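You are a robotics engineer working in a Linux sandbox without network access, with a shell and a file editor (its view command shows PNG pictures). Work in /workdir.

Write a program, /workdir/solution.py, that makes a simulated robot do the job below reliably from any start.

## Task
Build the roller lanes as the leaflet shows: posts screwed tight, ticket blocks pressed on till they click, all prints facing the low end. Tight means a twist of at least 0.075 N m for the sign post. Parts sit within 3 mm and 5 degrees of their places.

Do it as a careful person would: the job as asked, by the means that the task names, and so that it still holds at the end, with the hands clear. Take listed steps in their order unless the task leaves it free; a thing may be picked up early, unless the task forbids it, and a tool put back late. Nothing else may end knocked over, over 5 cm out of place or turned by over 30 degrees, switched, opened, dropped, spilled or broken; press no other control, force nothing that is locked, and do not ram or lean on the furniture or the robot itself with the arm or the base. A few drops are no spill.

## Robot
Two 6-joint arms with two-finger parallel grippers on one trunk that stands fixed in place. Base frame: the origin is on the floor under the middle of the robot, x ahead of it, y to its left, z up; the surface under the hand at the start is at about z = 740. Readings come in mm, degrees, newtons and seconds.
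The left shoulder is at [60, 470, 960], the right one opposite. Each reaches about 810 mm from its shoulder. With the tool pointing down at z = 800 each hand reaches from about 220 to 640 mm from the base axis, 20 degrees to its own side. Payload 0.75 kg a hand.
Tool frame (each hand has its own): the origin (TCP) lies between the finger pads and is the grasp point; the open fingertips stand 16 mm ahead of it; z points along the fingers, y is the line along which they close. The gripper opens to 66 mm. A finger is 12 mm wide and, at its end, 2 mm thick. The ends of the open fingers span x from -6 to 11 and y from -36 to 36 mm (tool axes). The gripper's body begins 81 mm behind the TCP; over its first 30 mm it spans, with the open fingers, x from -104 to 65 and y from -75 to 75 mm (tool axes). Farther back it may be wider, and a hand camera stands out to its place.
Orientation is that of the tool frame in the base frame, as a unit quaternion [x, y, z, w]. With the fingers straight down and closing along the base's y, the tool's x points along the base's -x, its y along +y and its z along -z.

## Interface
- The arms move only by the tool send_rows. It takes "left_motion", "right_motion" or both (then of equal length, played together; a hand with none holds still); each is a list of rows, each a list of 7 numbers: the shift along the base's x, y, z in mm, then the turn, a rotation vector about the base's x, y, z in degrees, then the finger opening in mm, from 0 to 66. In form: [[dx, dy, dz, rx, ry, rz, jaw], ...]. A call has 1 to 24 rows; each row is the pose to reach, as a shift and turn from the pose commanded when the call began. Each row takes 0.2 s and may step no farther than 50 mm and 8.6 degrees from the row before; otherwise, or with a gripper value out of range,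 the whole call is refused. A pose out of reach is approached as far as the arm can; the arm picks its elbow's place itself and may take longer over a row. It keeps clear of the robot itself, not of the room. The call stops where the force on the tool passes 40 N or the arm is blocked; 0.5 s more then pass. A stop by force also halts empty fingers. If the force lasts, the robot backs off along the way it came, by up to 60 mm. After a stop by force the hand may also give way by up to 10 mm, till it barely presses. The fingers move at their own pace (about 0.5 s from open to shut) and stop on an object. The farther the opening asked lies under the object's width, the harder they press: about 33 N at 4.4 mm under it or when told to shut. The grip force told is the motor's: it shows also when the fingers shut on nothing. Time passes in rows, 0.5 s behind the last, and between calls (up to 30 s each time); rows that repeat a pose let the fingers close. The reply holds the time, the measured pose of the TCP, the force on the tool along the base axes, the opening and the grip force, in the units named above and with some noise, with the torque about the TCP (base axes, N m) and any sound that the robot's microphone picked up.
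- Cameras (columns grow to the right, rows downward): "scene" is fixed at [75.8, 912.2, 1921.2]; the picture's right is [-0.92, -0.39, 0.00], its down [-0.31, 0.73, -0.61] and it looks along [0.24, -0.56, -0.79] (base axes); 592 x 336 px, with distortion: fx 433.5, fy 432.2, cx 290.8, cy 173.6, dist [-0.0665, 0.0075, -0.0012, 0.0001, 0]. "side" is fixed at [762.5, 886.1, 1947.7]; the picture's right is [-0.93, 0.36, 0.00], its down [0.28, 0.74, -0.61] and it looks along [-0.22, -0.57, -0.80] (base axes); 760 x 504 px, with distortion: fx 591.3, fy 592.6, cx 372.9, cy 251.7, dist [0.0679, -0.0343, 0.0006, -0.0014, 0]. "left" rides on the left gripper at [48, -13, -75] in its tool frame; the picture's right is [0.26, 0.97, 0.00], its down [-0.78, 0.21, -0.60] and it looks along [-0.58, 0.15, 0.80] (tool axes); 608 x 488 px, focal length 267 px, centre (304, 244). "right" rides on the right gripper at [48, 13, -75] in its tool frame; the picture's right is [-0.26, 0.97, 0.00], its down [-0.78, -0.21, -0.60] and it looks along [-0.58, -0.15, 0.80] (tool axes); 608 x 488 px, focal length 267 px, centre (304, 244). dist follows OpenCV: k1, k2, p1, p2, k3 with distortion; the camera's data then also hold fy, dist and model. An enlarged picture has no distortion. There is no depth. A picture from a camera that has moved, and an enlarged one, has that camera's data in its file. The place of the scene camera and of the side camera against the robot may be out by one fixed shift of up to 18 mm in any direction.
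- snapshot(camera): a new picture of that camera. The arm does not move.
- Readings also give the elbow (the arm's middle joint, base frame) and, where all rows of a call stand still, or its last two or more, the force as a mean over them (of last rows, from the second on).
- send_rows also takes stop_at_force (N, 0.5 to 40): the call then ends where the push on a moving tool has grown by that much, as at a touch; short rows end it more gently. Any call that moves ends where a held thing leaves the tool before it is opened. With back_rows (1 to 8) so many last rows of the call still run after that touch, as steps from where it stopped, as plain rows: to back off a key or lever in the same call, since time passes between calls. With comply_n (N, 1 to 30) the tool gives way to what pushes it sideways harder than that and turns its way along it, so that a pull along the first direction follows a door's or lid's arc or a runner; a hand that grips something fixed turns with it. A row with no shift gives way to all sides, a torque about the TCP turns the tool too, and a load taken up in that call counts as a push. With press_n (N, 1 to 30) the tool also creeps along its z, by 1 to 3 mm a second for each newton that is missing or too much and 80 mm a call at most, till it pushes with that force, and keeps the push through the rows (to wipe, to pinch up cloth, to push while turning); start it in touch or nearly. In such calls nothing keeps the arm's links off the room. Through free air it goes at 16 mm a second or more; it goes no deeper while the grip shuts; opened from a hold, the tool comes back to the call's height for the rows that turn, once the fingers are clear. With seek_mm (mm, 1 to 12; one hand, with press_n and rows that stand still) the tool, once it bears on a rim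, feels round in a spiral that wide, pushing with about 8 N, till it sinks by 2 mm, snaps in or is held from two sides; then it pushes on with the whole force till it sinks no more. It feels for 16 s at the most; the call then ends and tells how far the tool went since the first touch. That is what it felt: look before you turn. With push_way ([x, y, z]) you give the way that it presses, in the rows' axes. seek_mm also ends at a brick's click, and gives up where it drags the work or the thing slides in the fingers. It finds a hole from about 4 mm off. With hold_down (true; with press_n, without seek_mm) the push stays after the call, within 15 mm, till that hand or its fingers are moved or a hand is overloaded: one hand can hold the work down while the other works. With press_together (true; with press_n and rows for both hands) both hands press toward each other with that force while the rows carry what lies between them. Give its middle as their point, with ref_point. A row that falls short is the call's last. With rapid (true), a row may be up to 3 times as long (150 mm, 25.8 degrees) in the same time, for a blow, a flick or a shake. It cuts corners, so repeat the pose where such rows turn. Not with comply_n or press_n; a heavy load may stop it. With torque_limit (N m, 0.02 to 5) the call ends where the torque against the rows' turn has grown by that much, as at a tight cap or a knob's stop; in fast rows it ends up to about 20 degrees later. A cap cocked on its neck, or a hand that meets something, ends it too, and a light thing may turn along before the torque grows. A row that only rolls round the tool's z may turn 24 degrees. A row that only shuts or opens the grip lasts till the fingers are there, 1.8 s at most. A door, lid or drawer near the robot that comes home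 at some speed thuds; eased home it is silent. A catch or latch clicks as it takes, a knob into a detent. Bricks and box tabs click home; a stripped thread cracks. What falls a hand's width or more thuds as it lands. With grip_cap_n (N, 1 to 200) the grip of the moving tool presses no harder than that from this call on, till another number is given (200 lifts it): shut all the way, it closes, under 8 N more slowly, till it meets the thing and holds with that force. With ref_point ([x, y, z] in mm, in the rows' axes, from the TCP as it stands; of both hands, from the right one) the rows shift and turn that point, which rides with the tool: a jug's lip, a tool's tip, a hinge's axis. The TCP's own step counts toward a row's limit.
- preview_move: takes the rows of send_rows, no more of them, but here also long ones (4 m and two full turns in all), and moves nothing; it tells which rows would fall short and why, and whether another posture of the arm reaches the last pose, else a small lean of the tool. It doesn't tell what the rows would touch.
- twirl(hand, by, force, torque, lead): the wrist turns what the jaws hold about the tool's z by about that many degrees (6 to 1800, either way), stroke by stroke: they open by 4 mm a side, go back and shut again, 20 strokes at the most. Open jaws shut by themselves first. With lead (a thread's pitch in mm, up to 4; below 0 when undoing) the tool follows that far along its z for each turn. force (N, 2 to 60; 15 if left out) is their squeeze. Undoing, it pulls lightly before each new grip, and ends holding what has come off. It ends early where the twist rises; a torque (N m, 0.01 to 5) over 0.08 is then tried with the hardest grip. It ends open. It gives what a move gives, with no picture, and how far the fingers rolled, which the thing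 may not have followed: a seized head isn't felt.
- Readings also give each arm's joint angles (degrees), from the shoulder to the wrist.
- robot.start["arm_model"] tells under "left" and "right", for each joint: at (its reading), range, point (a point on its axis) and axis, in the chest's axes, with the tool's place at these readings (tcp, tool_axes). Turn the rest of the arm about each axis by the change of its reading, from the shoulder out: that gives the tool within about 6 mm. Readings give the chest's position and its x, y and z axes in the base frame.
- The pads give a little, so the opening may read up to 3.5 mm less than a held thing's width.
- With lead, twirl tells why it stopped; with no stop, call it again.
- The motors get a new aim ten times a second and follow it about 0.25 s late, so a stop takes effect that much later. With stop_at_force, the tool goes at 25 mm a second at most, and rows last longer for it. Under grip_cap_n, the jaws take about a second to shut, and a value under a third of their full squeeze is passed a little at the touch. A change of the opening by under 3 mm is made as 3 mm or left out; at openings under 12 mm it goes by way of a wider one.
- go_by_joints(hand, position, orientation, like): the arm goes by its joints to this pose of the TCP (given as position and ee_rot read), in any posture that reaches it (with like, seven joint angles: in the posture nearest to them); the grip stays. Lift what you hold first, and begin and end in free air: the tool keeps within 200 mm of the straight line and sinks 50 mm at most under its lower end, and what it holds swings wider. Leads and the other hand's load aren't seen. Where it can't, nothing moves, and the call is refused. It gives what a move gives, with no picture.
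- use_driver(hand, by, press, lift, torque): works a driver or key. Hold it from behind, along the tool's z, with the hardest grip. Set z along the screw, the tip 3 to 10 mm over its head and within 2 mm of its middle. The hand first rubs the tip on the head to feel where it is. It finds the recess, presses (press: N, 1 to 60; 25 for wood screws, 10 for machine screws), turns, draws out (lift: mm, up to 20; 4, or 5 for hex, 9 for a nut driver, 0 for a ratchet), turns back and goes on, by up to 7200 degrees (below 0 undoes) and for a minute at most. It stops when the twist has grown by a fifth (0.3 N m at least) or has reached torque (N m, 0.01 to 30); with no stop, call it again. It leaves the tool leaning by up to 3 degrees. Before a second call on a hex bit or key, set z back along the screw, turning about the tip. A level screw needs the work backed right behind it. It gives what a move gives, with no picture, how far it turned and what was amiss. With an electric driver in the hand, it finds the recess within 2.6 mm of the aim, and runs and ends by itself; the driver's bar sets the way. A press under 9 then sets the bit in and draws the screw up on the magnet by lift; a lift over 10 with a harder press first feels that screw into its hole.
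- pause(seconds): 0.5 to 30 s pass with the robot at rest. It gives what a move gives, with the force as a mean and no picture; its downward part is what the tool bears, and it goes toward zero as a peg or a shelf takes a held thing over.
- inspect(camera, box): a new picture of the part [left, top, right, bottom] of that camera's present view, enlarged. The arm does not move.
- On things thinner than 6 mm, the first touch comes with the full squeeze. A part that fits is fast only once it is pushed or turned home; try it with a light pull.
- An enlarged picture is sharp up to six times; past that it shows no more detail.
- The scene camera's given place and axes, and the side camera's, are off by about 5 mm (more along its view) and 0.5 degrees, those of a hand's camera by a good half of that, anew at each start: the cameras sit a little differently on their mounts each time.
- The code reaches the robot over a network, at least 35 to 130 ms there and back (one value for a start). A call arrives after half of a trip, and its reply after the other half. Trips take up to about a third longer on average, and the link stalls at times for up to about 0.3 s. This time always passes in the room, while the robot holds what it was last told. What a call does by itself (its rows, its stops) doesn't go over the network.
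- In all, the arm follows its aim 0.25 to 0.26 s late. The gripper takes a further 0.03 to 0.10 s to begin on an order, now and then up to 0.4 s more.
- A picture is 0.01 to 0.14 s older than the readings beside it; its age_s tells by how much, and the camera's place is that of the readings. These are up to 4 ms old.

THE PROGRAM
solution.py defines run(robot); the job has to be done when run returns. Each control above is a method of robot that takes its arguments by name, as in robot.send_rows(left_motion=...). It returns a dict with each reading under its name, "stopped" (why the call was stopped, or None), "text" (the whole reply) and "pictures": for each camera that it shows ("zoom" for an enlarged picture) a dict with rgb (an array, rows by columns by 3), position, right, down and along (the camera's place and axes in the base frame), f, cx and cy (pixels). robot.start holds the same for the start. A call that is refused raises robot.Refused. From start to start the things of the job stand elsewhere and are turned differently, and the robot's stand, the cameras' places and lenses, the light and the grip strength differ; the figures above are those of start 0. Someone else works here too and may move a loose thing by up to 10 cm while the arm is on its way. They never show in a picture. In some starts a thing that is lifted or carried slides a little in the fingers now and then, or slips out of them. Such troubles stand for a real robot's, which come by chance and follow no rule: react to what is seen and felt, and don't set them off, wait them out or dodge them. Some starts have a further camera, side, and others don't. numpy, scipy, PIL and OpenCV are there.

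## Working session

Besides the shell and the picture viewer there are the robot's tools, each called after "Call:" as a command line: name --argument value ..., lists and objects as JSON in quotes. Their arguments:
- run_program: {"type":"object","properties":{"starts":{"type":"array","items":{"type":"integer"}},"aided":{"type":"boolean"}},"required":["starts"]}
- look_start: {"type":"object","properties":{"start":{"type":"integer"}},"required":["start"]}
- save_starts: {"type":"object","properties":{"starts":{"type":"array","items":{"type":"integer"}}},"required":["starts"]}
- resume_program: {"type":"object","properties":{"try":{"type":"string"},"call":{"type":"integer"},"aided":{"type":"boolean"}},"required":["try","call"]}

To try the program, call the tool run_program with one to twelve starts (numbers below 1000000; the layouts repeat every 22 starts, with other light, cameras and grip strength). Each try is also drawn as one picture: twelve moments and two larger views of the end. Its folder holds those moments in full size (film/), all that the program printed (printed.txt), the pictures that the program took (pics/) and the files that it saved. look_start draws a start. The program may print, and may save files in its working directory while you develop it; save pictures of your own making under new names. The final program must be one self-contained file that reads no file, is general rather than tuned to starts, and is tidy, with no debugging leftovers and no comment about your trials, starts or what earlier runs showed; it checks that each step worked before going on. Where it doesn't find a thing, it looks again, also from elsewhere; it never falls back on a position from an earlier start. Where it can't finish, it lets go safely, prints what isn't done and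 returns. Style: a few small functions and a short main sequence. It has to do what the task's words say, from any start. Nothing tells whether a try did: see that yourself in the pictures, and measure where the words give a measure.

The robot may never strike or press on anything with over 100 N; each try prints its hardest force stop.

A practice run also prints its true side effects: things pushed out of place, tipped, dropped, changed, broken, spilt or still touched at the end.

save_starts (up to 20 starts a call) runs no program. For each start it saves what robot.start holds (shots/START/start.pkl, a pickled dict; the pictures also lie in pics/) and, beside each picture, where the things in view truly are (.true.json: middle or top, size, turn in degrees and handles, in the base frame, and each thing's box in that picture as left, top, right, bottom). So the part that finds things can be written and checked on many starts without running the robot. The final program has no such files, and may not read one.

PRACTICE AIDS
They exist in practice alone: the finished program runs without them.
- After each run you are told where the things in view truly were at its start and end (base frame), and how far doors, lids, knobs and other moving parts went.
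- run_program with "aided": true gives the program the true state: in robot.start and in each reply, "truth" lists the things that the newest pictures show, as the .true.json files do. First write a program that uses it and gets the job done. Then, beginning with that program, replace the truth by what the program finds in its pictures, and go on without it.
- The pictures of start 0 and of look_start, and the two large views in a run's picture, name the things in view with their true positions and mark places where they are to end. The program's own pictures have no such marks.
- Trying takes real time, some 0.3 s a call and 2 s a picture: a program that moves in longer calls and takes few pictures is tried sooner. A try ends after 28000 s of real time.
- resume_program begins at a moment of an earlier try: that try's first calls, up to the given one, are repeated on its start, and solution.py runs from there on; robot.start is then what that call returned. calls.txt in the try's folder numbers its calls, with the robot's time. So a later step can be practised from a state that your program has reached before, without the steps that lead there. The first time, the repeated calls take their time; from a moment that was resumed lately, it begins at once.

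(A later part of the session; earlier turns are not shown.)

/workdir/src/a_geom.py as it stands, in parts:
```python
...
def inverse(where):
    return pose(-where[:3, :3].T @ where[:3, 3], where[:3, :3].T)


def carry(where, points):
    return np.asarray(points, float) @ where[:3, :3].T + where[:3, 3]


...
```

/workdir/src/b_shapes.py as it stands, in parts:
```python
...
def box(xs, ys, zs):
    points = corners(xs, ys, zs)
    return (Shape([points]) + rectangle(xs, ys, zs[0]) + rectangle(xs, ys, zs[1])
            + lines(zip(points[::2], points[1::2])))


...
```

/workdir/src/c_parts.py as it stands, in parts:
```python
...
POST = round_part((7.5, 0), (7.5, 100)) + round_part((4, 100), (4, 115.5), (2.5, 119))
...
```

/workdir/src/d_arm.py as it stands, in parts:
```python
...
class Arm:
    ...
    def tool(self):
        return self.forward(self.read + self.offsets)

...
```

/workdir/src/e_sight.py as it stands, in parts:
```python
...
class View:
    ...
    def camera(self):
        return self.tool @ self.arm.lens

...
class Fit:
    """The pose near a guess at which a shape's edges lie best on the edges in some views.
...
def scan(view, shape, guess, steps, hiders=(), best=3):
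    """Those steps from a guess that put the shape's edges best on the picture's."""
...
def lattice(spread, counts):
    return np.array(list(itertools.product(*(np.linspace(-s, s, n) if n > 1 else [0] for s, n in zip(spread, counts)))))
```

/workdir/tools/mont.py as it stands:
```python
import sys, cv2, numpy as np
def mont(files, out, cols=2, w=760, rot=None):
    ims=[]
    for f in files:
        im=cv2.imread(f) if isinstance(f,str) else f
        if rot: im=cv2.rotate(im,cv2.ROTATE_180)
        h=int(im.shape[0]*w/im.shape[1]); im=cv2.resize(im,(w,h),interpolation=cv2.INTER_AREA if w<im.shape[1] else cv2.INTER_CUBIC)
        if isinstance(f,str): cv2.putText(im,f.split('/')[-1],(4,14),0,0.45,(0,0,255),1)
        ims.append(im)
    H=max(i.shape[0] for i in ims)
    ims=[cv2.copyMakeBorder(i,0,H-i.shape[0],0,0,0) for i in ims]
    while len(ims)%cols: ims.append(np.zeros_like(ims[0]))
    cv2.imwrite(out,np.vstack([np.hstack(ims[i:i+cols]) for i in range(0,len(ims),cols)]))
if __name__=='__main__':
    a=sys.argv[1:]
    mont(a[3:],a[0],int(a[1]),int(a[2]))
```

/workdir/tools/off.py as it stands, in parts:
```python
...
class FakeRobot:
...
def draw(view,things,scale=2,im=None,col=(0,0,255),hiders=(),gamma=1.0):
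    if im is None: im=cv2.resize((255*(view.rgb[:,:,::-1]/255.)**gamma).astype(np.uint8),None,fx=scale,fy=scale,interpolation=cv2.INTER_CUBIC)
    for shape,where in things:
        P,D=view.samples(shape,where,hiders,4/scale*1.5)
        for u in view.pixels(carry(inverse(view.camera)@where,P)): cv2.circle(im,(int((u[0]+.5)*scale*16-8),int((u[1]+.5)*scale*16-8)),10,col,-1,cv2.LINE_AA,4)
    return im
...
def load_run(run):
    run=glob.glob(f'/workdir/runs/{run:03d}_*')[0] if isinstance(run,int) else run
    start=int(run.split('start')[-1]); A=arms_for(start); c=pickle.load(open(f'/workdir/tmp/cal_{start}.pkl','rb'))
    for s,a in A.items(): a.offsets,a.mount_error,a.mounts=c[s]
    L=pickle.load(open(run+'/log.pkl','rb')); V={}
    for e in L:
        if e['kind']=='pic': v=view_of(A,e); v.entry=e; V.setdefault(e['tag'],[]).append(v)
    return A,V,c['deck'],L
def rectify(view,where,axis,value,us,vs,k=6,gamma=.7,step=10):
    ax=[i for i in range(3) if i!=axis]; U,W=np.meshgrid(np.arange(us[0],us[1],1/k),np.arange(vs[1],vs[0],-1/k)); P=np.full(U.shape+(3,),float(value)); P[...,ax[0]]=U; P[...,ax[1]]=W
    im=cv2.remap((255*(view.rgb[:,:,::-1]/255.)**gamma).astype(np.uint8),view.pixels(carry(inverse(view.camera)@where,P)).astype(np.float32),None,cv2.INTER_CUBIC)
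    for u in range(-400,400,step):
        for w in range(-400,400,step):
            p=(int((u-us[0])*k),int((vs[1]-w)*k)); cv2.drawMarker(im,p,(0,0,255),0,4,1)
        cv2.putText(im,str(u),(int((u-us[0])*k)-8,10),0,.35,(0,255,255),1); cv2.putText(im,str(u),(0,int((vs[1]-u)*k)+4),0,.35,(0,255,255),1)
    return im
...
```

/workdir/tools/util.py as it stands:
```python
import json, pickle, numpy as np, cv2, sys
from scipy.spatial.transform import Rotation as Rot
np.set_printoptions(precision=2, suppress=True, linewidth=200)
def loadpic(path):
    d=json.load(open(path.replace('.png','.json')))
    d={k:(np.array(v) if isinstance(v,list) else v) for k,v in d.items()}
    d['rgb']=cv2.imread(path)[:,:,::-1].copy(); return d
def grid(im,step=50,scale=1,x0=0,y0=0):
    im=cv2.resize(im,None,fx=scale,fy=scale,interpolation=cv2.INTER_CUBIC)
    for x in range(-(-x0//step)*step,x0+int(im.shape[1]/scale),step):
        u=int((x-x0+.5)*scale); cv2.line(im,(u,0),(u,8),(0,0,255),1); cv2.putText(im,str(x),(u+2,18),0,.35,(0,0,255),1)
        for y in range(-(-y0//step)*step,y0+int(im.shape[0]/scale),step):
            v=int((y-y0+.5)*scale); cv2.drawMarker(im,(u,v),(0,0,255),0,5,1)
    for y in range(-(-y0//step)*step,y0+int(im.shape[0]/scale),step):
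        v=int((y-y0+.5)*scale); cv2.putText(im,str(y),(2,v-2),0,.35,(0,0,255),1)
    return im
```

```bash
cd /workdir && cat src/d_arm.py src/e_sight.py
```

```text
# ---------------------------------------------------------------- arms

ELBOW, FOREARM, HAND = np.array([59.55, 0.0, 300.0]), 300.0, 199.7
FRICTION = np.array([0.18, 1.1, 0.45, 0.15, 0.22, 0.2])
REACH = 594.0


def spin(axis, degrees):
    c, s = np.cos(np.radians(degrees)), np.sin(np.radians(degrees))
    return np.array([[c, 0, s], [0, 1, 0], [-s, 0, c]] if axis == "y" else [[c, -s, 0], [s, c, 0], [0, 0, 1]])


class Arm:
    """One arm: its kinematics, its calibration and moves that allow for sag and friction."""

    def __init__(self, robot, side):
        self.robot, self.side = robot, side
        self.sign = 1 if side == "left" else -1
        self.shoulder = np.array([60.0, 470.0 * self.sign, 960.0])
        self.offsets, self.mount_error, self.mounts = np.zeros(6), np.zeros(6), []
        self.band, self.slack = FRICTION.copy(), np.array([0, -0.6, 0, 0, 0, 0.0])
        self.take(robot.start)
        self.aim = self.read + self.sag(self.read) + self.band * self.slack
        self.jaw = 66.0

    def chain(self, q):
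        """The tool's pose, the joints' axes and points on them."""
        base = spin("z", -self.sign * q[0])
        elbow = self.shoulder + base @ spin("y", q[1]) @ ELBOW
        fore = base @ spin("y", q[1] + q[2])
        wrist = elbow + FOREARM * fore[:, 2]
        hand = fore @ spin("z", -self.sign * q[3]) @ spin("y", q[4])
        tool = pose(wrist + HAND * hand[:, 2], hand @ spin("z", -self.sign * q[5]))
        axes = [-self.sign * UP, base[:, 1], base[:, 1], -self.sign * fore[:, 2], hand[:, 1], -self.sign * hand[:, 2]]
        return tool, np.array(axes), np.array([self.shoulder, self.shoulder, elbow, wrist, wrist, wrist])

    def forward(self, q):
        return self.chain(q)[0]

    def jacobian(self, q):
        tool, axes, points = self.chain(q)
        return np.vstack([np.radians(np.cross(axes, tool[:3, 3] - points).T), axes.T])

    def stretch(self, tool):
        return length(tool[:3, 3] - HAND * tool[:3, 2] - self.shoulder)

    def joints(self, tool):
        x, y, z = tool[:3, 3] - HAND * tool[:3, 2] - self.shoulder
        upper, kink = length(ELBOW), np.arctan2(ELBOW[0], ELBOW[2])
        bend = np.arccos(np.clip((x * x + y * y + z * z - upper ** 2 - FOREARM ** 2) / (2 * upper * FOREARM), -1, 1))
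        lift = np.arctan2(np.hypot(x, y), z) - np.arctan2(FOREARM * np.sin(bend), upper + FOREARM * np.cos(bend))
        bearing = np.arctan2(y, x)
        rest = (spin("z", np.degrees(bearing)) @ spin("y", np.degrees(lift + bend))).T @ tool[:3, :3]
        return np.degrees([-self.sign * bearing, lift - kink, bend + kink,
                           -self.sign * np.arctan2(rest[1, 2], rest[0, 2]), np.arccos(np.clip(rest[2, 2], -1, 1)),
                           -self.sign * np.arctan2(rest[2, 1], -rest[2, 0])])

    def reaches(self, tool, spare=0.0):
        if not 200 < self.stretch(tool) < REACH - spare:
            return False
        q = self.joints(tool) - self.offsets
        return -60 < q[1] < 66 and abs(q[3]) < 100 and 18 < q[4] < 119 and abs(q[5]) < 170 - spare

    def sag(self, q):
        _, _, points = self.chain(q)
        elbow, wrist = length(points[2:4, :2] - self.shoulder[:2])
        return np.array([0, -0.0028 * wrist - 0.0002 * elbow, -0.001 * (wrist - elbow), 0, 0, 0])

    def take(self, reply):
        self.reply, self.width = reply, reply[self.side + "_width"]
        self.force = np.array(reply[self.side + "_force"])
        q = np.delete(reply[self.side + "_joint angles"], 2)
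        told = pose(reply[self.side + "_position"], Rotation.from_quat(reply[self.side + "_ee_rot"]).as_matrix())
        model, weight = self.forward(q), np.repeat([10.0, 14.0], 3)
        miss = np.r_[told[:3, 3] - model[:3, 3], turn_of(told @ inverse(model))]
        jac = self.jacobian(q) * weight[:, None]
        self.read = q + np.linalg.solve(jac.T @ jac + np.eye(6) / 0.04 ** 2, jac.T @ (miss * weight))

    @property
    def tool(self):
        return self.forward(self.read + self.offsets)

    @property
    def lens(self):
        """The camera's pose in the tool frame."""
        told = np.mean(self.mounts[:12], axis=0)
        return stepped(pose(told[:3], told[3:]), self.mount_error)

    def send(self, aims, **options):
        """Plays joint aims as rows; tells whether all of them ran."""
        aims = list(aims)
        while aims:
            start = last = self.forward(self.aim)
            rows = []
            while aims and len(rows) < 22:
                self.aim = aims.pop(0)
                goal = self.forward(self.aim)
                parts = int(max(length(goal[:3, 3] - last[:3, 3]) / 48, length(turn_of(goal @ inverse(last))) / 8.3)) + 1
                for k in range(1, parts + 1):
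                    row = between(last, goal, k / parts)
                    rows.append([*map(float, row[:3, 3] - start[:3, 3]), *map(float, turn_of(row @ inverse(start))),
                                 float(self.jaw)])
                last = goal
            self.take(self.robot.send_rows(**{self.side + "_motion": rows}, **options))
            if self.reply["stopped"]:
                self.slack = np.zeros(6)
                self.aim = self.read + self.sag(self.read)
                return False
        return True

    def follow(self, path, free=True, **options):
        """Follows true joint angles; in free air the end reading corrects the account of the aim."""
        before, last, slack, aims = self.read, self.read, self.slack, []
        for q in path:
            q = q - self.offsets
            slack = np.clip(slack + (q - last) / 0.06, -1, 1)
            aims.append(q + self.sag(q) + self.band * slack)
            last = q
        ran = self.send(aims, **options)
        if ran:
            self.slack = slack
        if ran and free:
            loose = np.clip((self.aim - self.read - self.sag(self.read)) / self.band, -1, 1)
            self.slack = np.where((abs(self.read - before) > 0.12) & (abs(slack) > 0.99), slack, loose)
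            self.aim = self.read + self.sag(self.read) + self.band * self.slack
        return ran

    def line(self, goal, pace=25.0, **options):
        start = self.tool
        rows = max(length(goal[:3, 3] - start[:3, 3]) / pace, length(turn_of(goal @ inverse(start))) / 6)
        return self.follow([self.joints(between(start, goal, s)) for s in eased(rows)], **options)

    def swing(self, goal, pace=35.0):
        start, end = self.read + self.offsets, self.joints(goal)
        marks = [self.forward(start + s * (end - start)) for s in np.linspace(0, 1, 6)]
        rows = sum(max(length(b[:3, 3] - a[:3, 3]) / pace, length(turn_of(b @ inverse(a))) / 7.5)
                   for a, b in zip(marks, marks[1:]))
        return self.follow([start + s * (end - start) for s in eased(rows)])

    def miss(self, goal, point=(0, 0, 0)):
        return carry(goal, point) - carry(self.tool, point)

    def settle(self, goal, within=0.7, point=(0, 0, 0), tries=8):
        """Nudges the arm till a point that rides with the tool is at its goal."""
        for _ in range(tries):
            if length(self.miss(goal, point)) < within and length(turn_of(goal @ inverse(self.tool))) < 0.8:
                return True
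            self.follow([self.joints(goal)])
        return False

    def grip(self, jaw, **options):
        self.jaw = float(np.clip(jaw, 0, 66))
        self.send([self.aim], **options)


def eased(rows):
    """Shares of a move, with a soft start and end."""
    if rows <= 0.3:
        return [1.0]
    count = int(np.ceil(rows)) + 2
    speed = np.minimum(np.minimum(np.arange(1, count + 1) / 2, np.arange(count, 0, -1) / 3), 1)
    return np.cumsum(speed) / speed.sum()




# ---------------------------------------------------------------- pictures

class View:
    """A picture from a hand camera, with the place that the arm's calibration gives it."""

    def __init__(self, arm, picture):
        self.arm, self.read, self.width, self.rgb = arm, arm.read, arm.width, picture["rgb"]
        self.focal, self.centre = picture["f"], np.array([picture["cx"], picture["cy"]]) - 0.5
        self.size = np.array(self.rgb.shape[1::-1])
        axes = Rotation.from_matrix(np.column_stack([picture[k] for k in ("right", "down", "along")]))
        arm.mounts.append(step_of(inverse(arm.forward(arm.read)) @ pose(picture["position"], axes.as_matrix())))
        self.smooth = cv2.GaussianBlur(self.rgb.astype(np.float32), (0, 0), 0.8)

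    @property
    def tool(self):
        return self.arm.forward(self.read + self.arm.offsets)

    @property
    def camera(self):
        return self.tool @ self.arm.lens

    def pixels(self, points):
        """Where points given in the camera's frame show."""
        return points[..., :2] / np.maximum(points[..., 2:], 1.0) * self.focal + self.centre

    @cached_property
    def clear(self):
        """The pixels that the fingers leave free."""
        mask = np.ones(self.size[::-1], np.uint8)
        for solid in fingers(self.width).at(inverse(self.arm.lens)).solids:
            cv2.fillConvexPoly(mask, cv2.convexHull(self.pixels(solid).astype(np.int32)), 0)
        mask[[0, -1]] = mask[:, [0, -1]] = 0
        return cv2.erode(mask, np.ones((7, 7), np.uint8)) > 0

    def pick(self, image, pixels):
        column, row = np.moveaxis(np.clip(np.rint(pixels), 0, self.size - 1).astype(int), -1, 0)
        return image[row, column]

    def shows(self, points):
        return (points[..., 2] > 15) & self.pick(self.clear, self.pixels(points))

    def samples(self, shape, where, hiders=(), step=5.0):
        """Points on a shape's edges that should show here, and the edges' directions."""
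        local = inverse(self.camera) @ where
        eye = inverse(local)[:3, 3]
        a, b, one, other = shape.edges.transpose(1, 0, 2)
        live = ((a - eye) * one).sum(1) * ((a - eye) * other).sum(1) <= 0
        a, b = a[live], b[live]
        near, far = carry(local, a), carry(local, b)
        spans = length(np.cross(near, far)) / np.maximum(length(near + far) / 2, 60) ** 2 * self.focal
        ends = np.cumsum(spans)
        marks = np.arange(step / 2, ends[-1], step)
        edge = np.searchsorted(ends, marks)
        points = b[edge] + ((ends[edge] - marks) / spans[edge])[:, None] * (a - b)[edge]
        keep = self.shows(carry(local, points))
        for other_shape, other_place in [(shape, where), *hiders]:
            into = inverse(other_place) @ where
            keep[keep] = ~other_shape.hides(carry(into, eye), carry(into, points[keep]))
        return points[keep], unit(b - a)[edge][keep]

    def across(self, local, points, along):
        """The pixels of edge points and the edges' normals in the picture."""
        at = self.pixels(carry(local, points))
        way = unit(self.pixels(carry(local, points + along)) - at)
        return at, way[:, ::-1] * [-1, 1]

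    def nearest_edges(self, at, normal, reach):
        """For each pixel the best edge along its normal, and how plain that edge is."""
        steps = np.arange(-reach - 1.5, reach + 1.6, 0.5)
        spots = at[:, None] + steps[:, None] * normal[:, None]
        sideways = normal[:, None, ::-1] * [1.5, -1.5]
        colours = np.mean([cv2.remap(self.smooth, (spots + k * sideways).astype(np.float32), None, cv2.INTER_LINEAR,
                                     borderMode=cv2.BORDER_REPLICATE) for k in (-1, 0, 1)], axis=0)
        change = length(colours[:, 2:] - colours[:, :-2])
        before, middle, after = change[:, :-2], change[:, 1:-1], change[:, 2:]
        contrast = middle / (colours[:, 2:-2].mean(2) + 25)
        worth = ((middle >= before) & (middle > after) & (contrast > 0.035)) * np.sqrt(contrast.clip(0, 0.4))
        best = np.arange(len(at)), (worth * np.exp(-(steps[2:-2] / reach) ** 2)).argmax(1)
        bend = np.minimum(before[best] - 2 * middle[best] + after[best], -1e-6)
        shift = steps[2:-2][best[1]] + (0.25 * (before[best] - after[best]) / bend).clip(-0.5, 0.5)
        return at + shift[:, None] * normal, (worth[best] > 0) * np.minimum(contrast[best] / 0.12, 1)

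    @cached_property
    def slopes(self):
        """The strongest colour change at each pixel, as a vector of length up to 1."""
        change = np.stack([cv2.Sobel(self.smooth, -1, 1 - k, k) / 8 for k in (0, 1)], -1)
        change = np.take_along_axis(change, length(change).argmax(2)[..., None, None], 2)[:, :, 0]
        contrast = length(change) / (self.smooth.mean(2) + 25)
        return unit(change) * ((contrast - 0.01) / 0.05).clip(0, 1)[..., None]


class Fit:
    """The pose near a guess at which a shape's edges lie best on the edges in some views.

    spread says how far off the guess may be, in mm and degrees along the shape's own axes.
    """

    def __init__(self, views, shape, guess, spread, reaches=(6, 4, 3, 2), hiders=()):
        self.place, self.share, self.count = guess, 0.0, 0
        self.knowledge = prior = np.diag(1 / np.square(spread, dtype=float))
        for reach in reaches:
            self.pairs = [p for p in (self.match(view, shape, hiders, reach) for view in views) if p]
            if not self.pairs:
                return
            for _ in range(4):
                miss, slope, plain = (np.concatenate(x) for x in zip(*(self.misses(*p) for p in self.pairs)))
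                weight = plain / (1 + (miss / (0.3 * reach)) ** 2) ** 2
                self.knowledge = slope.T * weight @ slope + prior
                pull = slope.T * weight @ miss - prior @ step_of(inverse(guess) @ self.place)
                self.place = stepped(self.place, np.linalg.solve(self.knowledge, pull))
            self.weight, self.count = weight, int(np.sum((plain > 0) & (abs(miss) < 1)))
            self.share = self.count / len(miss)

    def match(self, view, shape, hiders, reach):
        points, along = view.samples(shape, self.place, hiders)
        if len(points):
            at, normal = view.across(inverse(view.camera) @ self.place, points, along)
            return (view, points, normal, *view.nearest_edges(at, normal, reach))

    def misses(self, view, points, normal, found, plain):
        local = inverse(view.camera) @ self.place
        seen = carry(local, points)
        slope = np.c_[normal, -(normal * seen[:, :2]).sum(1) / seen[:, 2]] * view.focal / seen[:, 2:] @ local[:3, :3]
        return ((found - view.pixels(seen)) * normal).sum(1), np.c_[slope, np.radians(np.cross(points, slope))], plain

    @property
    def doubt(self):
        return np.sqrt(np.diag(np.linalg.inv(self.knowledge)))


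def scan(view, shape, guess, steps, hiders=(), best=3):
    """Those steps from a guess that put the shape's edges best on the picture's."""
    points, along = view.samples(shape, guess, hiders)
    if len(points) < 8:
        return []
    points, along = (x[::len(points) // 150 + 1] for x in (points, along))
    local = inverse(view.camera) @ guess
    turns = local[:3, :3] @ turn(steps[:, 3:])
    seen = points @ turns.transpose(0, 2, 1) + carry(local, steps[:, :3])[:, None]
    at = view.pixels(seen)
    way = unit(view.pixels(seen + along @ turns.transpose(0, 2, 1)) - at)
    slope = view.pick(view.slopes, at)
    agree = abs(way[..., 0] * slope[..., 1] - way[..., 1] * slope[..., 0]) - abs((way * slope).sum(2))
    score, found = (agree * view.pick(view.clear, at)).mean(1), []
    for _ in range(best):
        k = score.argmax()
        found.append(stepped(guess, steps[k]))
        score[length(at - at[k]).mean(1) < 3] = -1
    return found


def lattice(spread, counts):
    return np.array(list(itertools.product(*(np.linspace(-s, s, n) if n > 1 else [0] for s, n in zip(spread, counts)))))
```

```bash
cd /workdir && cat src/f_calib.py dev/common.py dev/e6.py tools/off.py
```

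```text
# ---------------------------------------------------------------- calibration

def calibrate(arms, sights, deck):
    """Joint offsets, camera mounts and the deck's pose that agree with all sights of the deck.

    A sight is a view, the deck's pose in its camera and the weights of that pose.
    """
    usual = np.tile(np.r_[np.full(6, 3.0), np.full(3, 3.0), np.full(3, 0.3)], len(arms))

    def misfit(values):
        for arm, own in zip(arms, values[3:].reshape(-1, 12)):
            arm.offsets, arm.mount_error = own[:6], own[6:]
        where = flat(*values[:2], DECK_TOP, values[2])
        misses = [weights @ step_of(inverse(view.camera @ seen) @ where) for view, seen, weights in sights]
        return np.concatenate([m / (1 + m @ m / 60) ** 0.25 for m in misses] + [values[3:] / usual])

    first = np.concatenate([deck[:2, 3], [yaw_of(deck)], *(np.r_[arm.offsets, arm.mount_error] for arm in arms)])
    values = least_squares(misfit, first, method="lm", xtol=1e-5, ftol=1e-5).x
    misses = misfit(values)[:6 * len(sights)].reshape(-1, 6)
    return flat(*values[:2], DECK_TOP, values[2]), length(misses)


def sight_of(view, fit):
    scatter = np.linalg.inv(fit.knowledge) + np.diag(np.repeat([0.25, 0.05], 3) ** 2)
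    return view, inverse(view.camera) @ fit.place, np.linalg.cholesky(np.linalg.inv(scatter)).T
import pickle, time, os
np.set_printoptions(precision=2, suppress=True, linewidth=200)
LOG=[]
def slim(r): return {a:b for a,b in r.items() if a!='pictures'}
def snap(A,box=None,tag=''):
    r=A.robot.snapshot(camera=A.side) if box is None else A.robot.inspect(camera=A.side,box=[int(b) for b in box])
    pic=list(r['pictures'].values())[0]
    LOG.append(dict(kind='pic',side=A.side,read=A.read.copy(),width=A.width,pic=pic,tag=tag,r=slim(A.reply))); return View(A,pic)
CAMP={'left':np.array([48.,-13,-75]),'right':np.array([48.,13,-75])}
def viewpose(A,target,heading,lean,toward,d,off=18):
    T=pointing((0,0,0),heading,lean,toward); a=np.array([-np.sin(np.radians(off)),A.sign*.08,np.cos(np.radians(off))])
    return shifted(T,np.array(target,float)-T[:3,:3]@(CAMP[A.side]+d*a))
def save(): pickle.dump(LOG,open('log.pkl','wb'))
def truth(robot,name): return [t for t in robot.start['truth'] if t['name']==name]
def find(view,deck,wide,hiders=()):
    G=scan(view,DECK,deck,lattice((wide,wide,0,0,0,wide/6),(2*int(wide/3)+1,2*int(wide/3)+1,1,1,1,5)),best=2)
    F=[Fit([view],DECK,g,(20,20,20,5,5,5),(16,10,6,4,3,2,2) if wide>10 else (4,3,2),hiders) for g in G+[deck]]
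    return max(F,key=lambda f:f.count)
def park(A): A.swing(pointing((300,A.sign*470,1050),0))
def setup(robot):
    L,R=Arm(robot,'left'),Arm(robot,'right')
    for A in (L,R): park(A)
    start=os.getcwd().split('start')[-1]; name=f'/workdir/tmp/cal_{start}.pkl'
    if os.path.exists(name):
        c=pickle.load(open(name,'rb'))
        for A in (L,R): A.offsets,A.mount_error,A.mounts=c[A.side]
        return L,R,c['deck']
    rng=np.random.default_rng(2); t=truth(robot,'lane deck')[0]; c=t['centre']; deck=flat(*c[:2],DECK_TOP,t['yaw']); S=[]
    for A in (L,R):
        sg=A.sign; views=[]
        while len(views)<10:
            T=viewpose(A,[c[0]+rng.uniform(-50,50),c[1]+rng.uniform(-50,50),757],rng.uniform(-200,70)*sg,rng.uniform(0,35),-sg*rng.uniform(-20,110),rng.uniform(230,400))
            if T[2,3]>920 and A.reaches(T,8) and T[0,3]<600: views.append((A.joints(T)[5],T))
        views.sort(key=lambda v:v[0])
        for n,(_,T) in enumerate(views):
            A.swing(T); v=snap(A,tag='deck'); f=find(v,deck,42 if n<4 else 15)
            if f.share>.6: S.append(sight_of(v,f)); deck,m=calibrate([L,R],S,deck)
        park(A)
    print(len(S),m,deck[:3,3],yaw_of(deck))
    pickle.dump(dict(deck=deck,**{A.side:(A.offsets,A.mount_error,A.mounts) for A in (L,R)}),open(name,'wb'))
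    return L,R,deck
_take=Arm.take
def take(self,reply):
    _take(self,reply)
    if hasattr(self,'aim'): LOG.append(dict(kind='take',side=self.side,aim=self.aim.copy(),read=self.read.copy(),r=slim(reply),tag=getattr(self,'tag','')))
Arm.take=take
down=np.array([0,0,-1.])
def approach(A,T,way=down,within=.6,point=(0,0,0),back=10,least=0.8,tries=8,shares=(1,1,.7,.4,.15,0)):
    q=A.joints(T); d=q-A.joints(shifted(T,-back*way)); sg=np.where(d<0,-1,1); d2=sg*np.maximum(abs(d),least*np.array([.6,.6,1,1.3,1.3,1.3]))
    q=q-A.offsets; bias=np.zeros(6)
    for n in range(tries):
        A.send([q-s*d2+A.sag(q)+bias+A.band*sg*(-1 if k<2 else 1) for k,s in enumerate(shares)]); A.slack=sg*1.0
        m=A.miss(T,point); bias=bias+(q-A.read)/(n+1.5)
        if length(m-(m@way)*way)<within*(1+.1*n) and abs(m@way)<1.5: break
    return m
RACK=HOLDER+RAIL+RAIL.at(flat(50,0,0))+RAIL.at(flat(100,0,0))
out=open('out.txt','w')
def say(*a): print(*a,file=out,flush=True)
def state(A,tag=''):
    r=A.reply; say(tag,A.tool[:3,3],'F',A.force,'M',r[A.side+'_torque'],'w',A.width,r[A.side+'_grasp_force'],r['stopped'])
def words(r):
    return ' | '.join(l for l in r['text'].split('\n') if not l.startswith(('left_','right_','chest','truth')))[:600]
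def creep(A,G,depth,step=2.0,way=down,point=(0,0,0),tag='creep'):
    for k in range(1,int(depth/step)+1):
        T=shifted(G,k*step*way); A.send([A.aim+A.joints(T)-A.joints(shifted(T,-step*way))]); say(tag,k*step,A.miss(T,point),turn_of(T@inverse(A.tool)),A.force,A.width,A.reply['stopped'])
def run(robot):
    L,R,deck=setup(robot); A=R
    rack=flat(506,-358.7,756,-109.7); post=rack@flat(160,40,0)
    T=pointing(carry(post,(0,0,90)),-20); H=shifted(T,[0,0,60]); A.grip(36); A.swing(shifted(T,[0,0,120])); A.line(H)
    v=snap(A,(152,0,456,244)); f=Fit([v],RACK+POST.at(flat(160,40,0))+POST.at(flat(215,40,0)),rack,(3,3,3,1,1,1),(8,6,4,3,2)); say(f.share,f.place[:3,3],f.doubt)
    post=f.place@flat(160,40,0); T=post@flat(0,0,90)@pointing((0,0,0),-20-yaw_of(post))
    A.line(shifted(T,[0,0,8])); say(approach(A,T)); snap(A); A.grip(0); A.grip(0); state(A,'gripped'); snap(A,(152,0,456,244),'held'); hold=inverse(A.tool)@post
    creep(A,A.tool,20,4,-down); A.line(shifted(T,[0,0,100])); state(A,'lifted'); snap(A,(152,0,456,244),'held')
    A.swing(pointing((380,-100,1000),-20)); snap(A,(202,60,406,224),'held')
    L.swing(pointing((400,60,930),-90,75,-90)); snap(L,tag='other'); snap(L,(202,150,406,314),'other'); park(L)
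    stud=deck@flat(48,126,0); P=pointing(stud[:3,3],-20); T=P@flat(0,0,-90); T=shifted(T,stud[:3,3]-(T@hold)[:3,3]); say(A.stretch(T),A.joints(T),hold)
    A.swing(shifted(T,[0,0,80])); A.line(shifted(T,[0,0,35])); v=snap(A,tag='hover'); snap(A,(202,60,406,224),'hover')
    f=Fit([v],DECK,deck,(3,3,3,1,1,1)); say(f.share,f.place[:3,3],f.doubt); stud=f.place@flat(48,126,0); T=shifted(T,stud[:3,3]-(T@hold)[:3,3])
    G=shifted(T,[0,0,15]); say(approach(A,G,point=hold[:3,3])); snap(A,(252,90,356,174),'entry')
    creep(A,G,14,point=hold[:3,3]); snap(A,(252,90,356,174),'on')
    for k in range(3):
        r=robot.twirl(hand='right',by=1080,force=15,torque=0.1,lead=1.25); A.take(r); say(words(r)); state(A,'twirl'); say(A.read); snap(A,(252,90,356,174),'tw')
    A.aim=A.read+A.sag(A.read); A.grip(40); A.line(shifted(A.tool,[0,0,80])); snap(A); park(A)
    save()
"""offline helpers: load src, fake arms"""
import sys,pickle,glob,json,time
sys.path.insert(0,'/workdir/tools')
for f in sorted(glob.glob('/workdir/src/*.py')): exec(compile(open(f).read(),f,'exec'),globals())
from util import loadpic, grid
from mont import mont
np.set_printoptions(precision=2, suppress=True, linewidth=200)
class FakeRobot:
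    def __init__(s,start): s.start=pickle.load(open(f'/workdir/shots/{start}/start.pkl','rb'))
def arms_for(start):
    r=FakeRobot(start); return {s:Arm(r,s) for s in ('left','right')}
def view_of(A,e):
    a=A[e['side']]; a.read=e['read']; a.width=e['width']; return View(a,e['pic'])
def draw(view,things,scale=2,im=None,col=(0,0,255),hiders=(),gamma=1.0):
    if im is None: im=cv2.resize((255*(view.rgb[:,:,::-1]/255.)**gamma).astype(np.uint8),None,fx=scale,fy=scale,interpolation=cv2.INTER_CUBIC)
    for shape,where in things:
        P,D=view.samples(shape,where,hiders,4/scale*1.5)
        for u in view.pixels(carry(inverse(view.camera)@where,P)): cv2.circle(im,(int((u[0]+.5)*scale*16-8),int((u[1]+.5)*scale*16-8)),10,col,-1,cv2.LINE_AA,4)
    return im
def ray(view,uv):
    c=view.camera; return c[:3,3],unit(c[:3,:3]@np.r_[(np.array(uv,float)-view.centre)/view.focal,1])
def meet(rays):
    M=[np.eye(3)-np.outer(d,d) for o,d in rays]; p=np.linalg.solve(sum(M),sum(m@o for m,(o,d) in zip(M,rays)))
    return p,[round(float(length(m@(p-o))),2) for m,(o,d) in zip(M,rays)]
def on_plane(r,where,axis,value):
    i=inverse(where); o=carry(i,r[0]); d=i[:3,:3]@r[1]; return o+d*(value-o[axis])/d[axis]
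def load_run(run):
    run=glob.glob(f'/workdir/runs/{run:03d}_*')[0] if isinstance(run,int) else run
    start=int(run.split('start')[-1]); A=arms_for(start); c=pickle.load(open(f'/workdir/tmp/cal_{start}.pkl','rb'))
    for s,a in A.items(): a.offsets,a.mount_error,a.mounts=c[s]
    L=pickle.load(open(run+'/log.pkl','rb')); V={}
    for e in L:
        if e['kind']=='pic': v=view_of(A,e); v.entry=e; V.setdefault(e['tag'],[]).append(v)
    return A,V,c['deck'],L
def rectify(view,where,axis,value,us,vs,k=6,gamma=.7,step=10):
    ax=[i for i in range(3) if i!=axis]; U,W=np.meshgrid(np.arange(us[0],us[1],1/k),np.arange(vs[1],vs[0],-1/k)); P=np.full(U.shape+(3,),float(value)); P[...,ax[0]]=U; P[...,ax[1]]=W
    im=cv2.remap((255*(view.rgb[:,:,::-1]/255.)**gamma).astype(np.uint8),view.pixels(carry(inverse(view.camera)@where,P)).astype(np.float32),None,cv2.INTER_CUBIC)
    for u in range(-400,400,step):
        for w in range(-400,400,step):
            p=(int((u-us[0])*k),int((vs[1]-w)*k)); cv2.drawMarker(im,p,(0,0,255),0,4,1)
        cv2.putText(im,str(u),(int((u-us[0])*k)-8,10),0,.35,(0,255,255),1); cv2.putText(im,str(u),(0,int((vs[1]-u)*k)+4),0,.35,(0,255,255),1)
    return im
def param_fit(views,build,p0,where,reaches=(8,6,4,3,2,2),sig=2.0,free=(3,3,3,.3,.3,2),wob=(.4,.4,.4,.1,.1,.1),hiders=()):
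    names=list(p0); p=np.array([p0[n] for n in names],float); pf=p.copy(); n=len(p); x=np.zeros(6*(len(views)+1))
    mk=lambda p:build(**dict(zip(names,p)))
    for reach in reaches:
        S=mk(p); dE=[(mk(p+np.eye(n)[k]*.01).edges-S.edges)/.01 for k in range(n)]; rows=[]; res=[]; ws=[]
        for i,v in enumerate(views):
            f=Fit.__new__(Fit); f.place=stepped(stepped(where,x[:6]),x[6*i+6:6*i+12]); m=f.match(v,S,hiders,reach)
            if m is None: continue
            miss,slope,plain=f.misses(*m); P=m[1]; a,b=S.edges[:,0],S.edges[:,1]; d=b-a
            t=(((P[:,None]-a)*d).sum(2)/np.maximum((d*d).sum(1),1e-9)).clip(0,1); k=length(P[:,None]-a-t[...,None]*d).argmin(1); t=t[np.arange(len(P)),k][:,None]
            J=np.zeros((len(P),n+len(x)))
            for j in range(n): J[:,j]=((dE[j][k,0]*(1-t)+dE[j][k,1]*t)*slope[:,:3]).sum(1)
            J[:,n:n+6]=slope; J[:,n+6*i+6:n+6*i+12]=slope; rows.append(J); res.append(miss); ws.append(plain)
        J=np.vstack(rows); r=np.concatenate(res); w0=np.concatenate(ws); W=1/np.r_[np.full(n,sig),free,np.tile(wob,len(views))]**2; d=np.zeros(J.shape[1]); cur=np.r_[p-pf,x]
        for it in range(6):
            w=w0/(1+((r-J@d)/(.3*reach))**2)**2; H=J.T*w@J+np.diag(W); d=np.linalg.solve(H,J.T*w@r-W*cur)
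        p=p+d[:n]; x=x+d[n:]
    sd=np.sqrt(np.diag(np.linalg.inv(H)))
    print(' '.join('%s=%.2f(%.2f)'%t for t in zip(names,p,sd))); where=stepped(where,x[:6]); print(' pose',where[:3,3],yaw_of(where),'share %.2f'%np.mean((abs(r-J@d)<1)&(w0>0)))
    return mk(p),[stepped(where,x[6*i+6:6*i+12]) for i in range(len(views))]
```

```bash
cd /workdir && cat runs/013_start1/out.txt; ls runs/013_start1 runs/013_start1/pics | head -80; cat runs/013_start1/printed.txt | head -40
```

```text
0.8816466552315609 [ 506.67 -357.99  754.62] [0.03 0.08 0.09 0.04 0.03 0.03]
[ 0.25 -0.16  0.18]
gripped [ 489.92 -521.18  843.74] F [-1.7 -0.4  1.4] M [-0.11, -0.07, 0.01] w 13.6 31.6 None
creep 4 [1.1  0.09 4.03] [-0.03 -0.31  0.01] [-2.5 -1.3  1.8] 13.6 None
creep 8 [ 3.02 -0.01  7.78] [-0.08 -0.87  0.09] [-4.1  0.5 -2. ] 13.6 None
creep 12 [ 3.26 -0.3  10.88] [-0.04 -1.16  0.1 ] [-2.7 -0.7 -2.7] 13.6 None
creep 16 [ 3.74 -0.4  13.72] [-0.08 -1.5   0.06] [-1.7 -1.3 -4.5] 13.6 None
creep 20 [ 4.03 -0.29 16.36] [-0.09 -1.82  0.06] [ 0.6  0.6 -4.4] 13.6 None
lifted [ 492.37 -522.52  944.7 ] F [-0.3 -0.4 -4.9] M [0.01, -0.22, 0.02] w 13.6 31.9 None
444.1123365794236 [57.03 25.1  96.95  0.   57.95 77.03] [[ 0.   -1.   -0.   -0.45]
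 [-1.   -0.    0.   -1.3 ]
 [-0.    0.   -1.   89.54]
 [ 0.    0.    0.    1.  ]]
0.6818181818181818 [ 424.44 -151.17  757.84] [0.16 0.13 0.4  0.18 0.28 0.08]
[-0.29  0.4   0.95]
creep 2.0 [ 0.59  0.45 -0.08] [ 0.17  0.06 -0.17] [0.5 1.1 3.2] 13.6 None
creep 4.0 [ 0.27  0.   -1.34] [ 0.07  0.12 -0.17] [1.7 0.5 7.7] 13.6 None
creep 6.0 [-0.15 -1.34 -3.08] [-0.16  0.25 -0.09] [ 4.1  3.  13. ] 13.6 None
creep 8.0 [-0.85 -1.91 -4.88] [-0.36  0.39 -0.07] [ 0.6  0.4 14.1] 13.6 None
creep 10.0 [-1.3  -2.49 -6.77] [-0.47  0.48 -0.08] [ 1.8  0.6 15.4] 13.6 None
creep 12.0 [-1.8  -3.43 -9.09] [-0.64  0.57 -0.07] [ 1.5 -0.1 17. ] 13.6 None
creep 14.0 [ -2.03  -3.81 -10.89] [-0.76  0.65 -0.08] [ 0.8  0.  19. ] 13.6 None
clock: 67.8 | fingers rolled: 60.0 | strokes: 1 | stopped: the grip shut on nothing
twirl [ 296.09 -102.73  855.95] F [2.7 3.4 2.7] M [-0.13, 0.16, -0.03] w 0.3 0.0 the grip shut on nothing
[ 56.79  24.38  96.02   0.51  61.13 159.53]
clock: 69.9 | fingers rolled: 0.0 | strokes: 0 | stopped: the jaws are shut, and hold nothing
twirl [ 296.09 -102.73  855.95] F [2.6 2.5 2.1] M [-0.15, 0.18, 0.01] w 0.3 0.0 the jaws are shut, and hold nothing
[ 56.79  24.38  96.02   0.51  61.13 159.53]
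clock: 72.0 | fingers rolled: 0.0 | strokes: 0 | stopped: the jaws are shut, and hold nothing
twirl [ 296.09 -102.73  855.95] F [2.3 2.7 2.4] M [-0.19, 0.16, 0.01] w 0.3 0.1 the jaws are shut, and hold nothing
[ 56.79  24.38  96.02   0.51  61.13 159.53]
runs/013_start1:
calls.txt
film
film.png
log.pkl
out.txt
pics
printed.txt
solution.py

runs/013_start1/pics:
000_left.json
000_left.png
000_right.json
000_right.png
000_scene.json
000_scene.png
000_side.json
000_side.png
007_zoom.json
007_zoom.png
011_right.json
011_right.png
014_zoom.json
014_zoom.png
022_zoom.json
022_zoom.png
025_zoom.json
025_zoom.png
029_left.json
029_left.png
030_zoom.json
030_zoom.png
036_right.json
036_right.png
037_zoom.json
037_zoom.png
041_zoom.json
041_zoom.png
050_zoom.json
050_zoom.png
053_zoom.json
053_zoom.png
055_zoom.json
055_zoom.png
057_zoom.json
057_zoom.png
061_right.json
061_right.png
```

View /workdir/start0/pics/000_side.png

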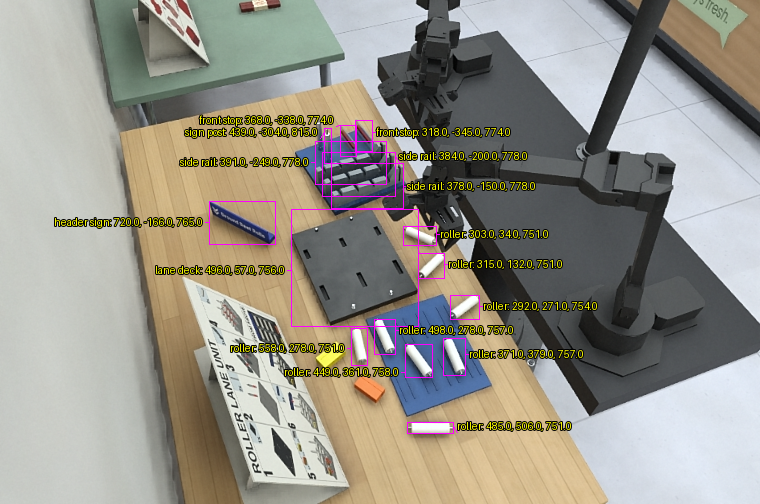

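```bash
cd /workdir && cat > tools/t19.py <<'EOF'
from off import *
A,V,deck,LOG=load_run(13)
print({k:len(v) for k,v in V.items()})
hold=np.array([[0,-1,0,-.45],[-1,0,0,-1.3],[0,0,-1,89.54],[0,0,0,1.]])
ims=[]
for tag in ('held','hover','entry','on'):
    for v in V[tag]:
        g=v.tool@hold
        G=scan(v,POST,g,lattice((0,0,0,4,4,0),(1,1,1,9,9,1)))
        f=Fit([v],POST,g,(1,1,2,3,3,.01),(24,16,10,6,4,3,2))
        h=inverse(v.tool)@f.place
        print(tag,v.focal,'%.2f'%f.share,h[:3,3],carry(h,(0,0,90)),f.doubt)
        im=draw(v,[(POST,g)],1,gamma=.7); im=draw(v,[(POST,f.place)],1,im,(0,255,0)); ims.append(im)
for i,im in enumerate(ims): cv2.imwrite(f'/workdir/tmp/h{i}.png',im)
print([im.shape for im in ims])
EOF
cd tools && python3 t19.py && cd .. && python3 tools/mont.py tmp/m.png 3 600 tmp/h[0-6].png
```

```text
{'': 3, 'held': 3, 'other': 2, 'hover': 2, 'entry': 1, 'on': 1, 'tw': 3}
held 533.2 0.67 [-1.76 -1.85 89.54] [-0.38  0.38 -0.43] [0.17 0.42 1.1  0.39 0.1  0.01]
held 533.2 0.21 [-1.84  0.99 90.93] [-2.72 -0.43  0.95] [0.41 0.83 1.65 0.83 0.26 0.01]
held 793.3 0.44 [-7.37 -0.14 87.26] [ 1.71  0.62 -2.28] [0.17 0.32 1.74 0.37 0.23 0.01]
hover 266.6 0.26 [-0.88 -0.66 89.87] [-1.08 -1.88 -0.12] [0.67 0.5  1.25 0.52 0.39 0.01]
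hover 793.3 0.32 [-2.22  2.48 89.78] [-1.04 -0.61 -0.16] [0.28 0.46 1.74 2.61 1.33 0.01]
entry 1548.8 0.14 [-0.13 -1.53 90.09] [-1.47  4.15  0.27] [0.14 0.46 1.71 0.81 0.26 0.01]
on 1548.8 0.27 [-1.39 -1.64 89.11] [-6.2  -2.66 -0.76] [0.22 0.51 1.54 1.14 0.48 0.01]
[(488, 608, 3), (488, 608, 3), (488, 608, 3), (488, 608, 3), (488, 608, 3), (488, 608, 3), (488, 608, 3)]
```

View /workdir/tmp/m.png

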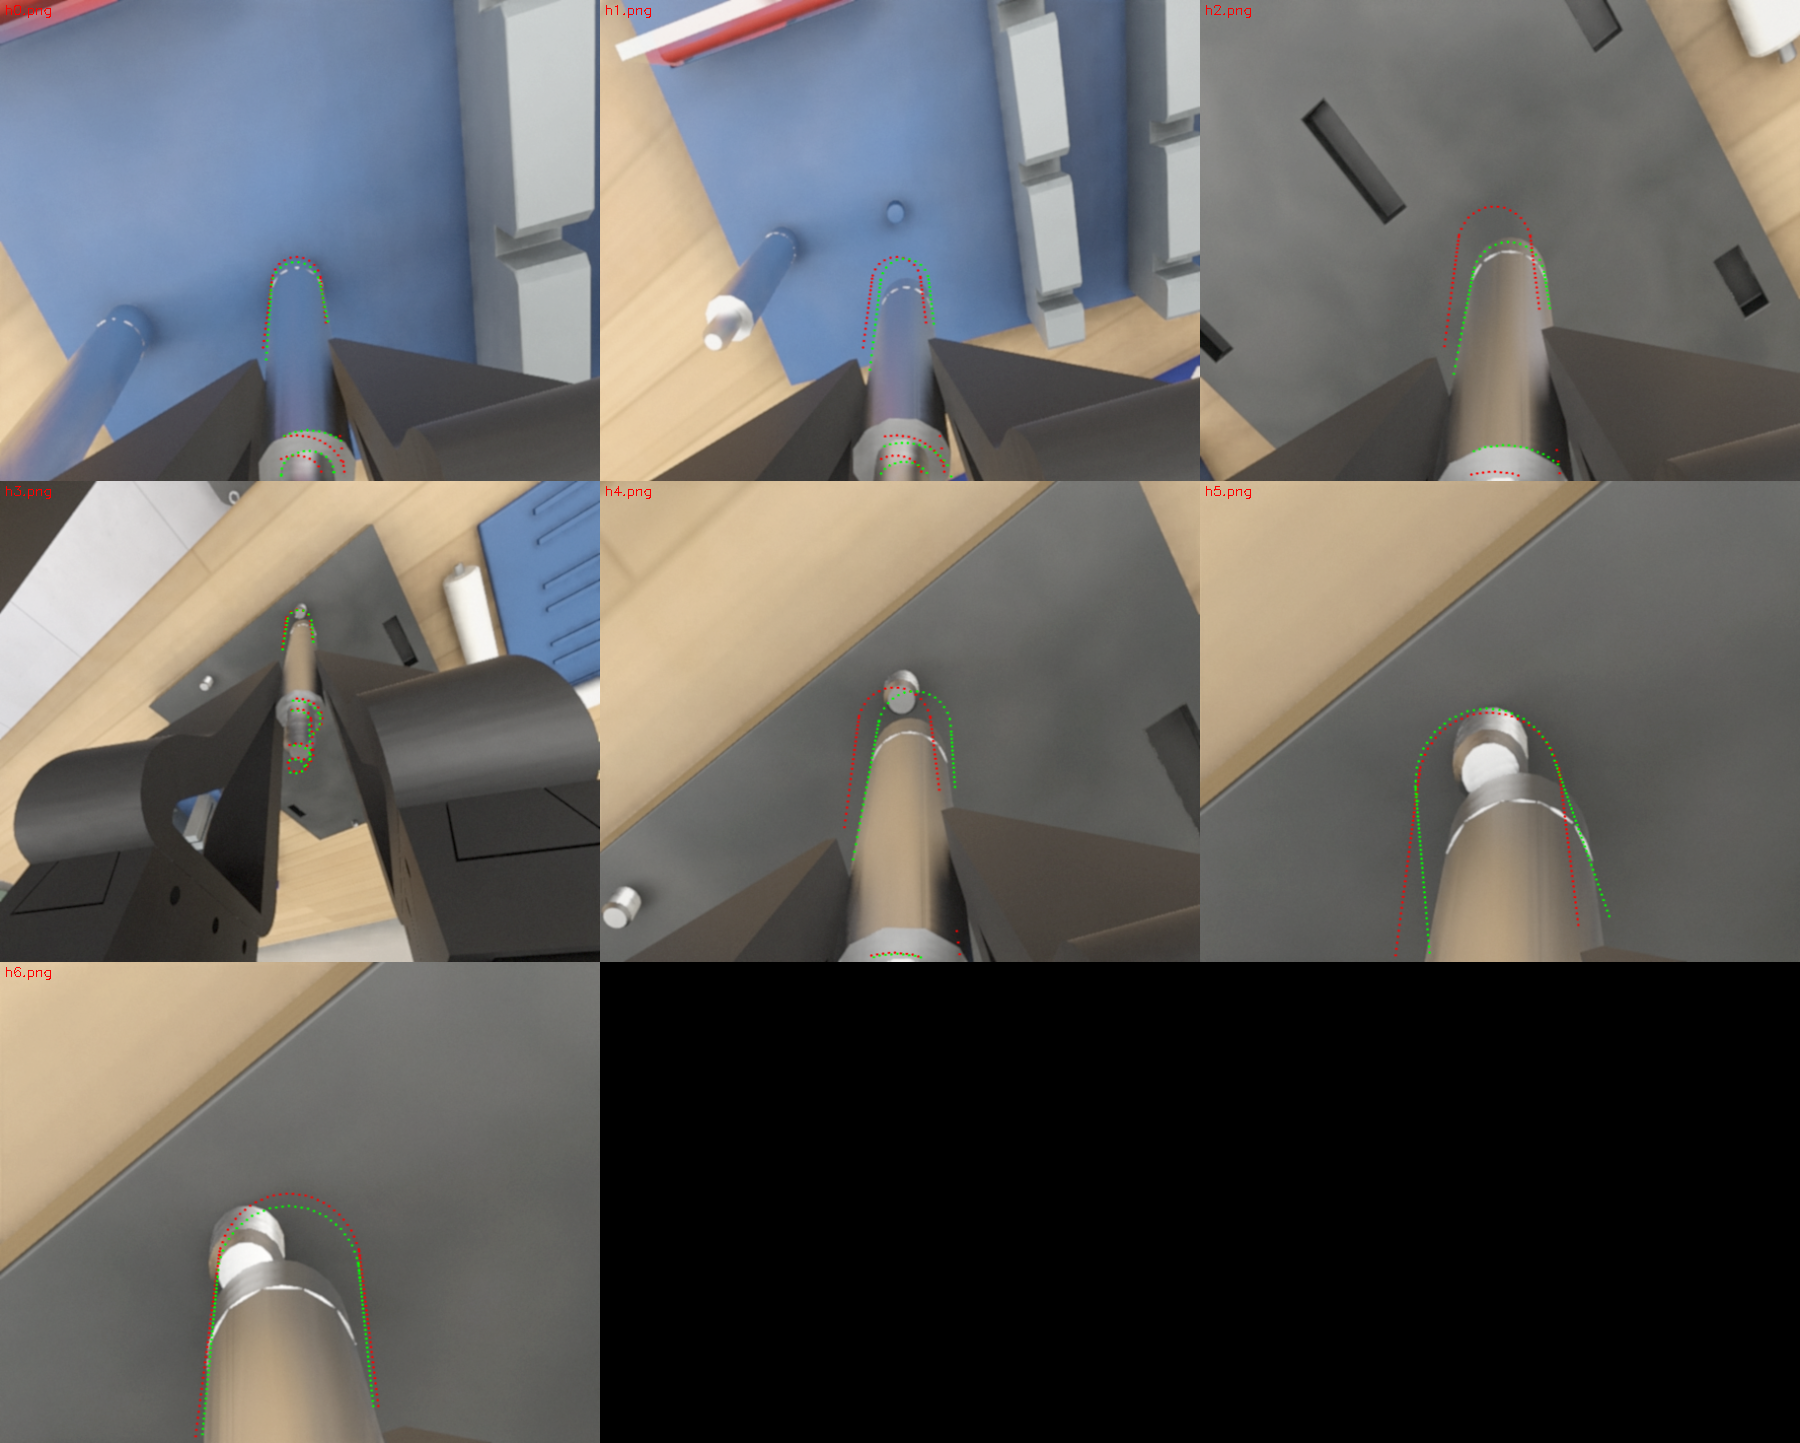

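```bash
cd /workdir && cat > tools/t20.py <<'EOF'
from off import *
A,V,deck,LOG=load_run(13)
v=V['other'][0]
i=[k for k,e in enumerate(LOG) if e is v.entry][0]
R=A['right']; R.read=[e for e in LOG[:i] if e['kind']=='take' and e['side']=='right'][-1]['read']
T=R.tool
im=rectify(v,T,1,0,(-150,120),(-300,130),k=2,step=50)
im2=draw(v,[(box((-104,65),(-75,75),(-111,-81)),T)],1.75,gamma=.6)
cv2.imwrite('/workdir/tmp/a.png',im); cv2.imwrite('/workdir/tmp/b.png',im2)
print(carry(inverse(T),v.camera[:3,3]))
print([ (j['range']) for j in FakeRobot(1).start['arm_model']['right']['joints']] if 'joints' in FakeRobot(1).start['arm_model']['right'] else FakeRobot(1).start['arm_model']['right'])
EOF
cd tools && python3 t20.py
```

```text
[ 80.83 236.45  99.37]
{'at': [40.23, 6.75, 0.0, 91.88, 0.02, 82.02, 40.16], 'range': [[-175.0, 175.0], [-104.0, 70.0], [0.0, 0.0], [2.0, 178.0], [-175.0, 175.0], [-105.0, 126.0], [-175.0, 175.0]], 'point': [[60.0, -470.0, -48.0], [60.0, -470.0, 0.0], [60.0, -470.0, 0.0], [132.1, -409.0, 290.9], [283.0, -281.3, 260.9], [358.5, -217.5, 245.9], [357.6, -218.2, 141.2]], 'axis': [[0.0, 0.0, 1.0], [-0.6459, 0.7634, 0.0], [0.0, 0.0, 0.0], [-0.6459, 0.7634, 0.0], [0.7548, 0.6386, -0.15], [-0.6458, 0.7635, 0.0003], [-0.0088, -0.0071, -0.9999]], 'slides': [False, False, False, False, False, False, False], 'tcp': [356.8, -218.9, 46.2], 'tool_axes': [[-1.0, -0.0005, 0.008], [-0.0005, 1.0, -0.0071], [-0.008, -0.0071, -0.9999]]}
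```

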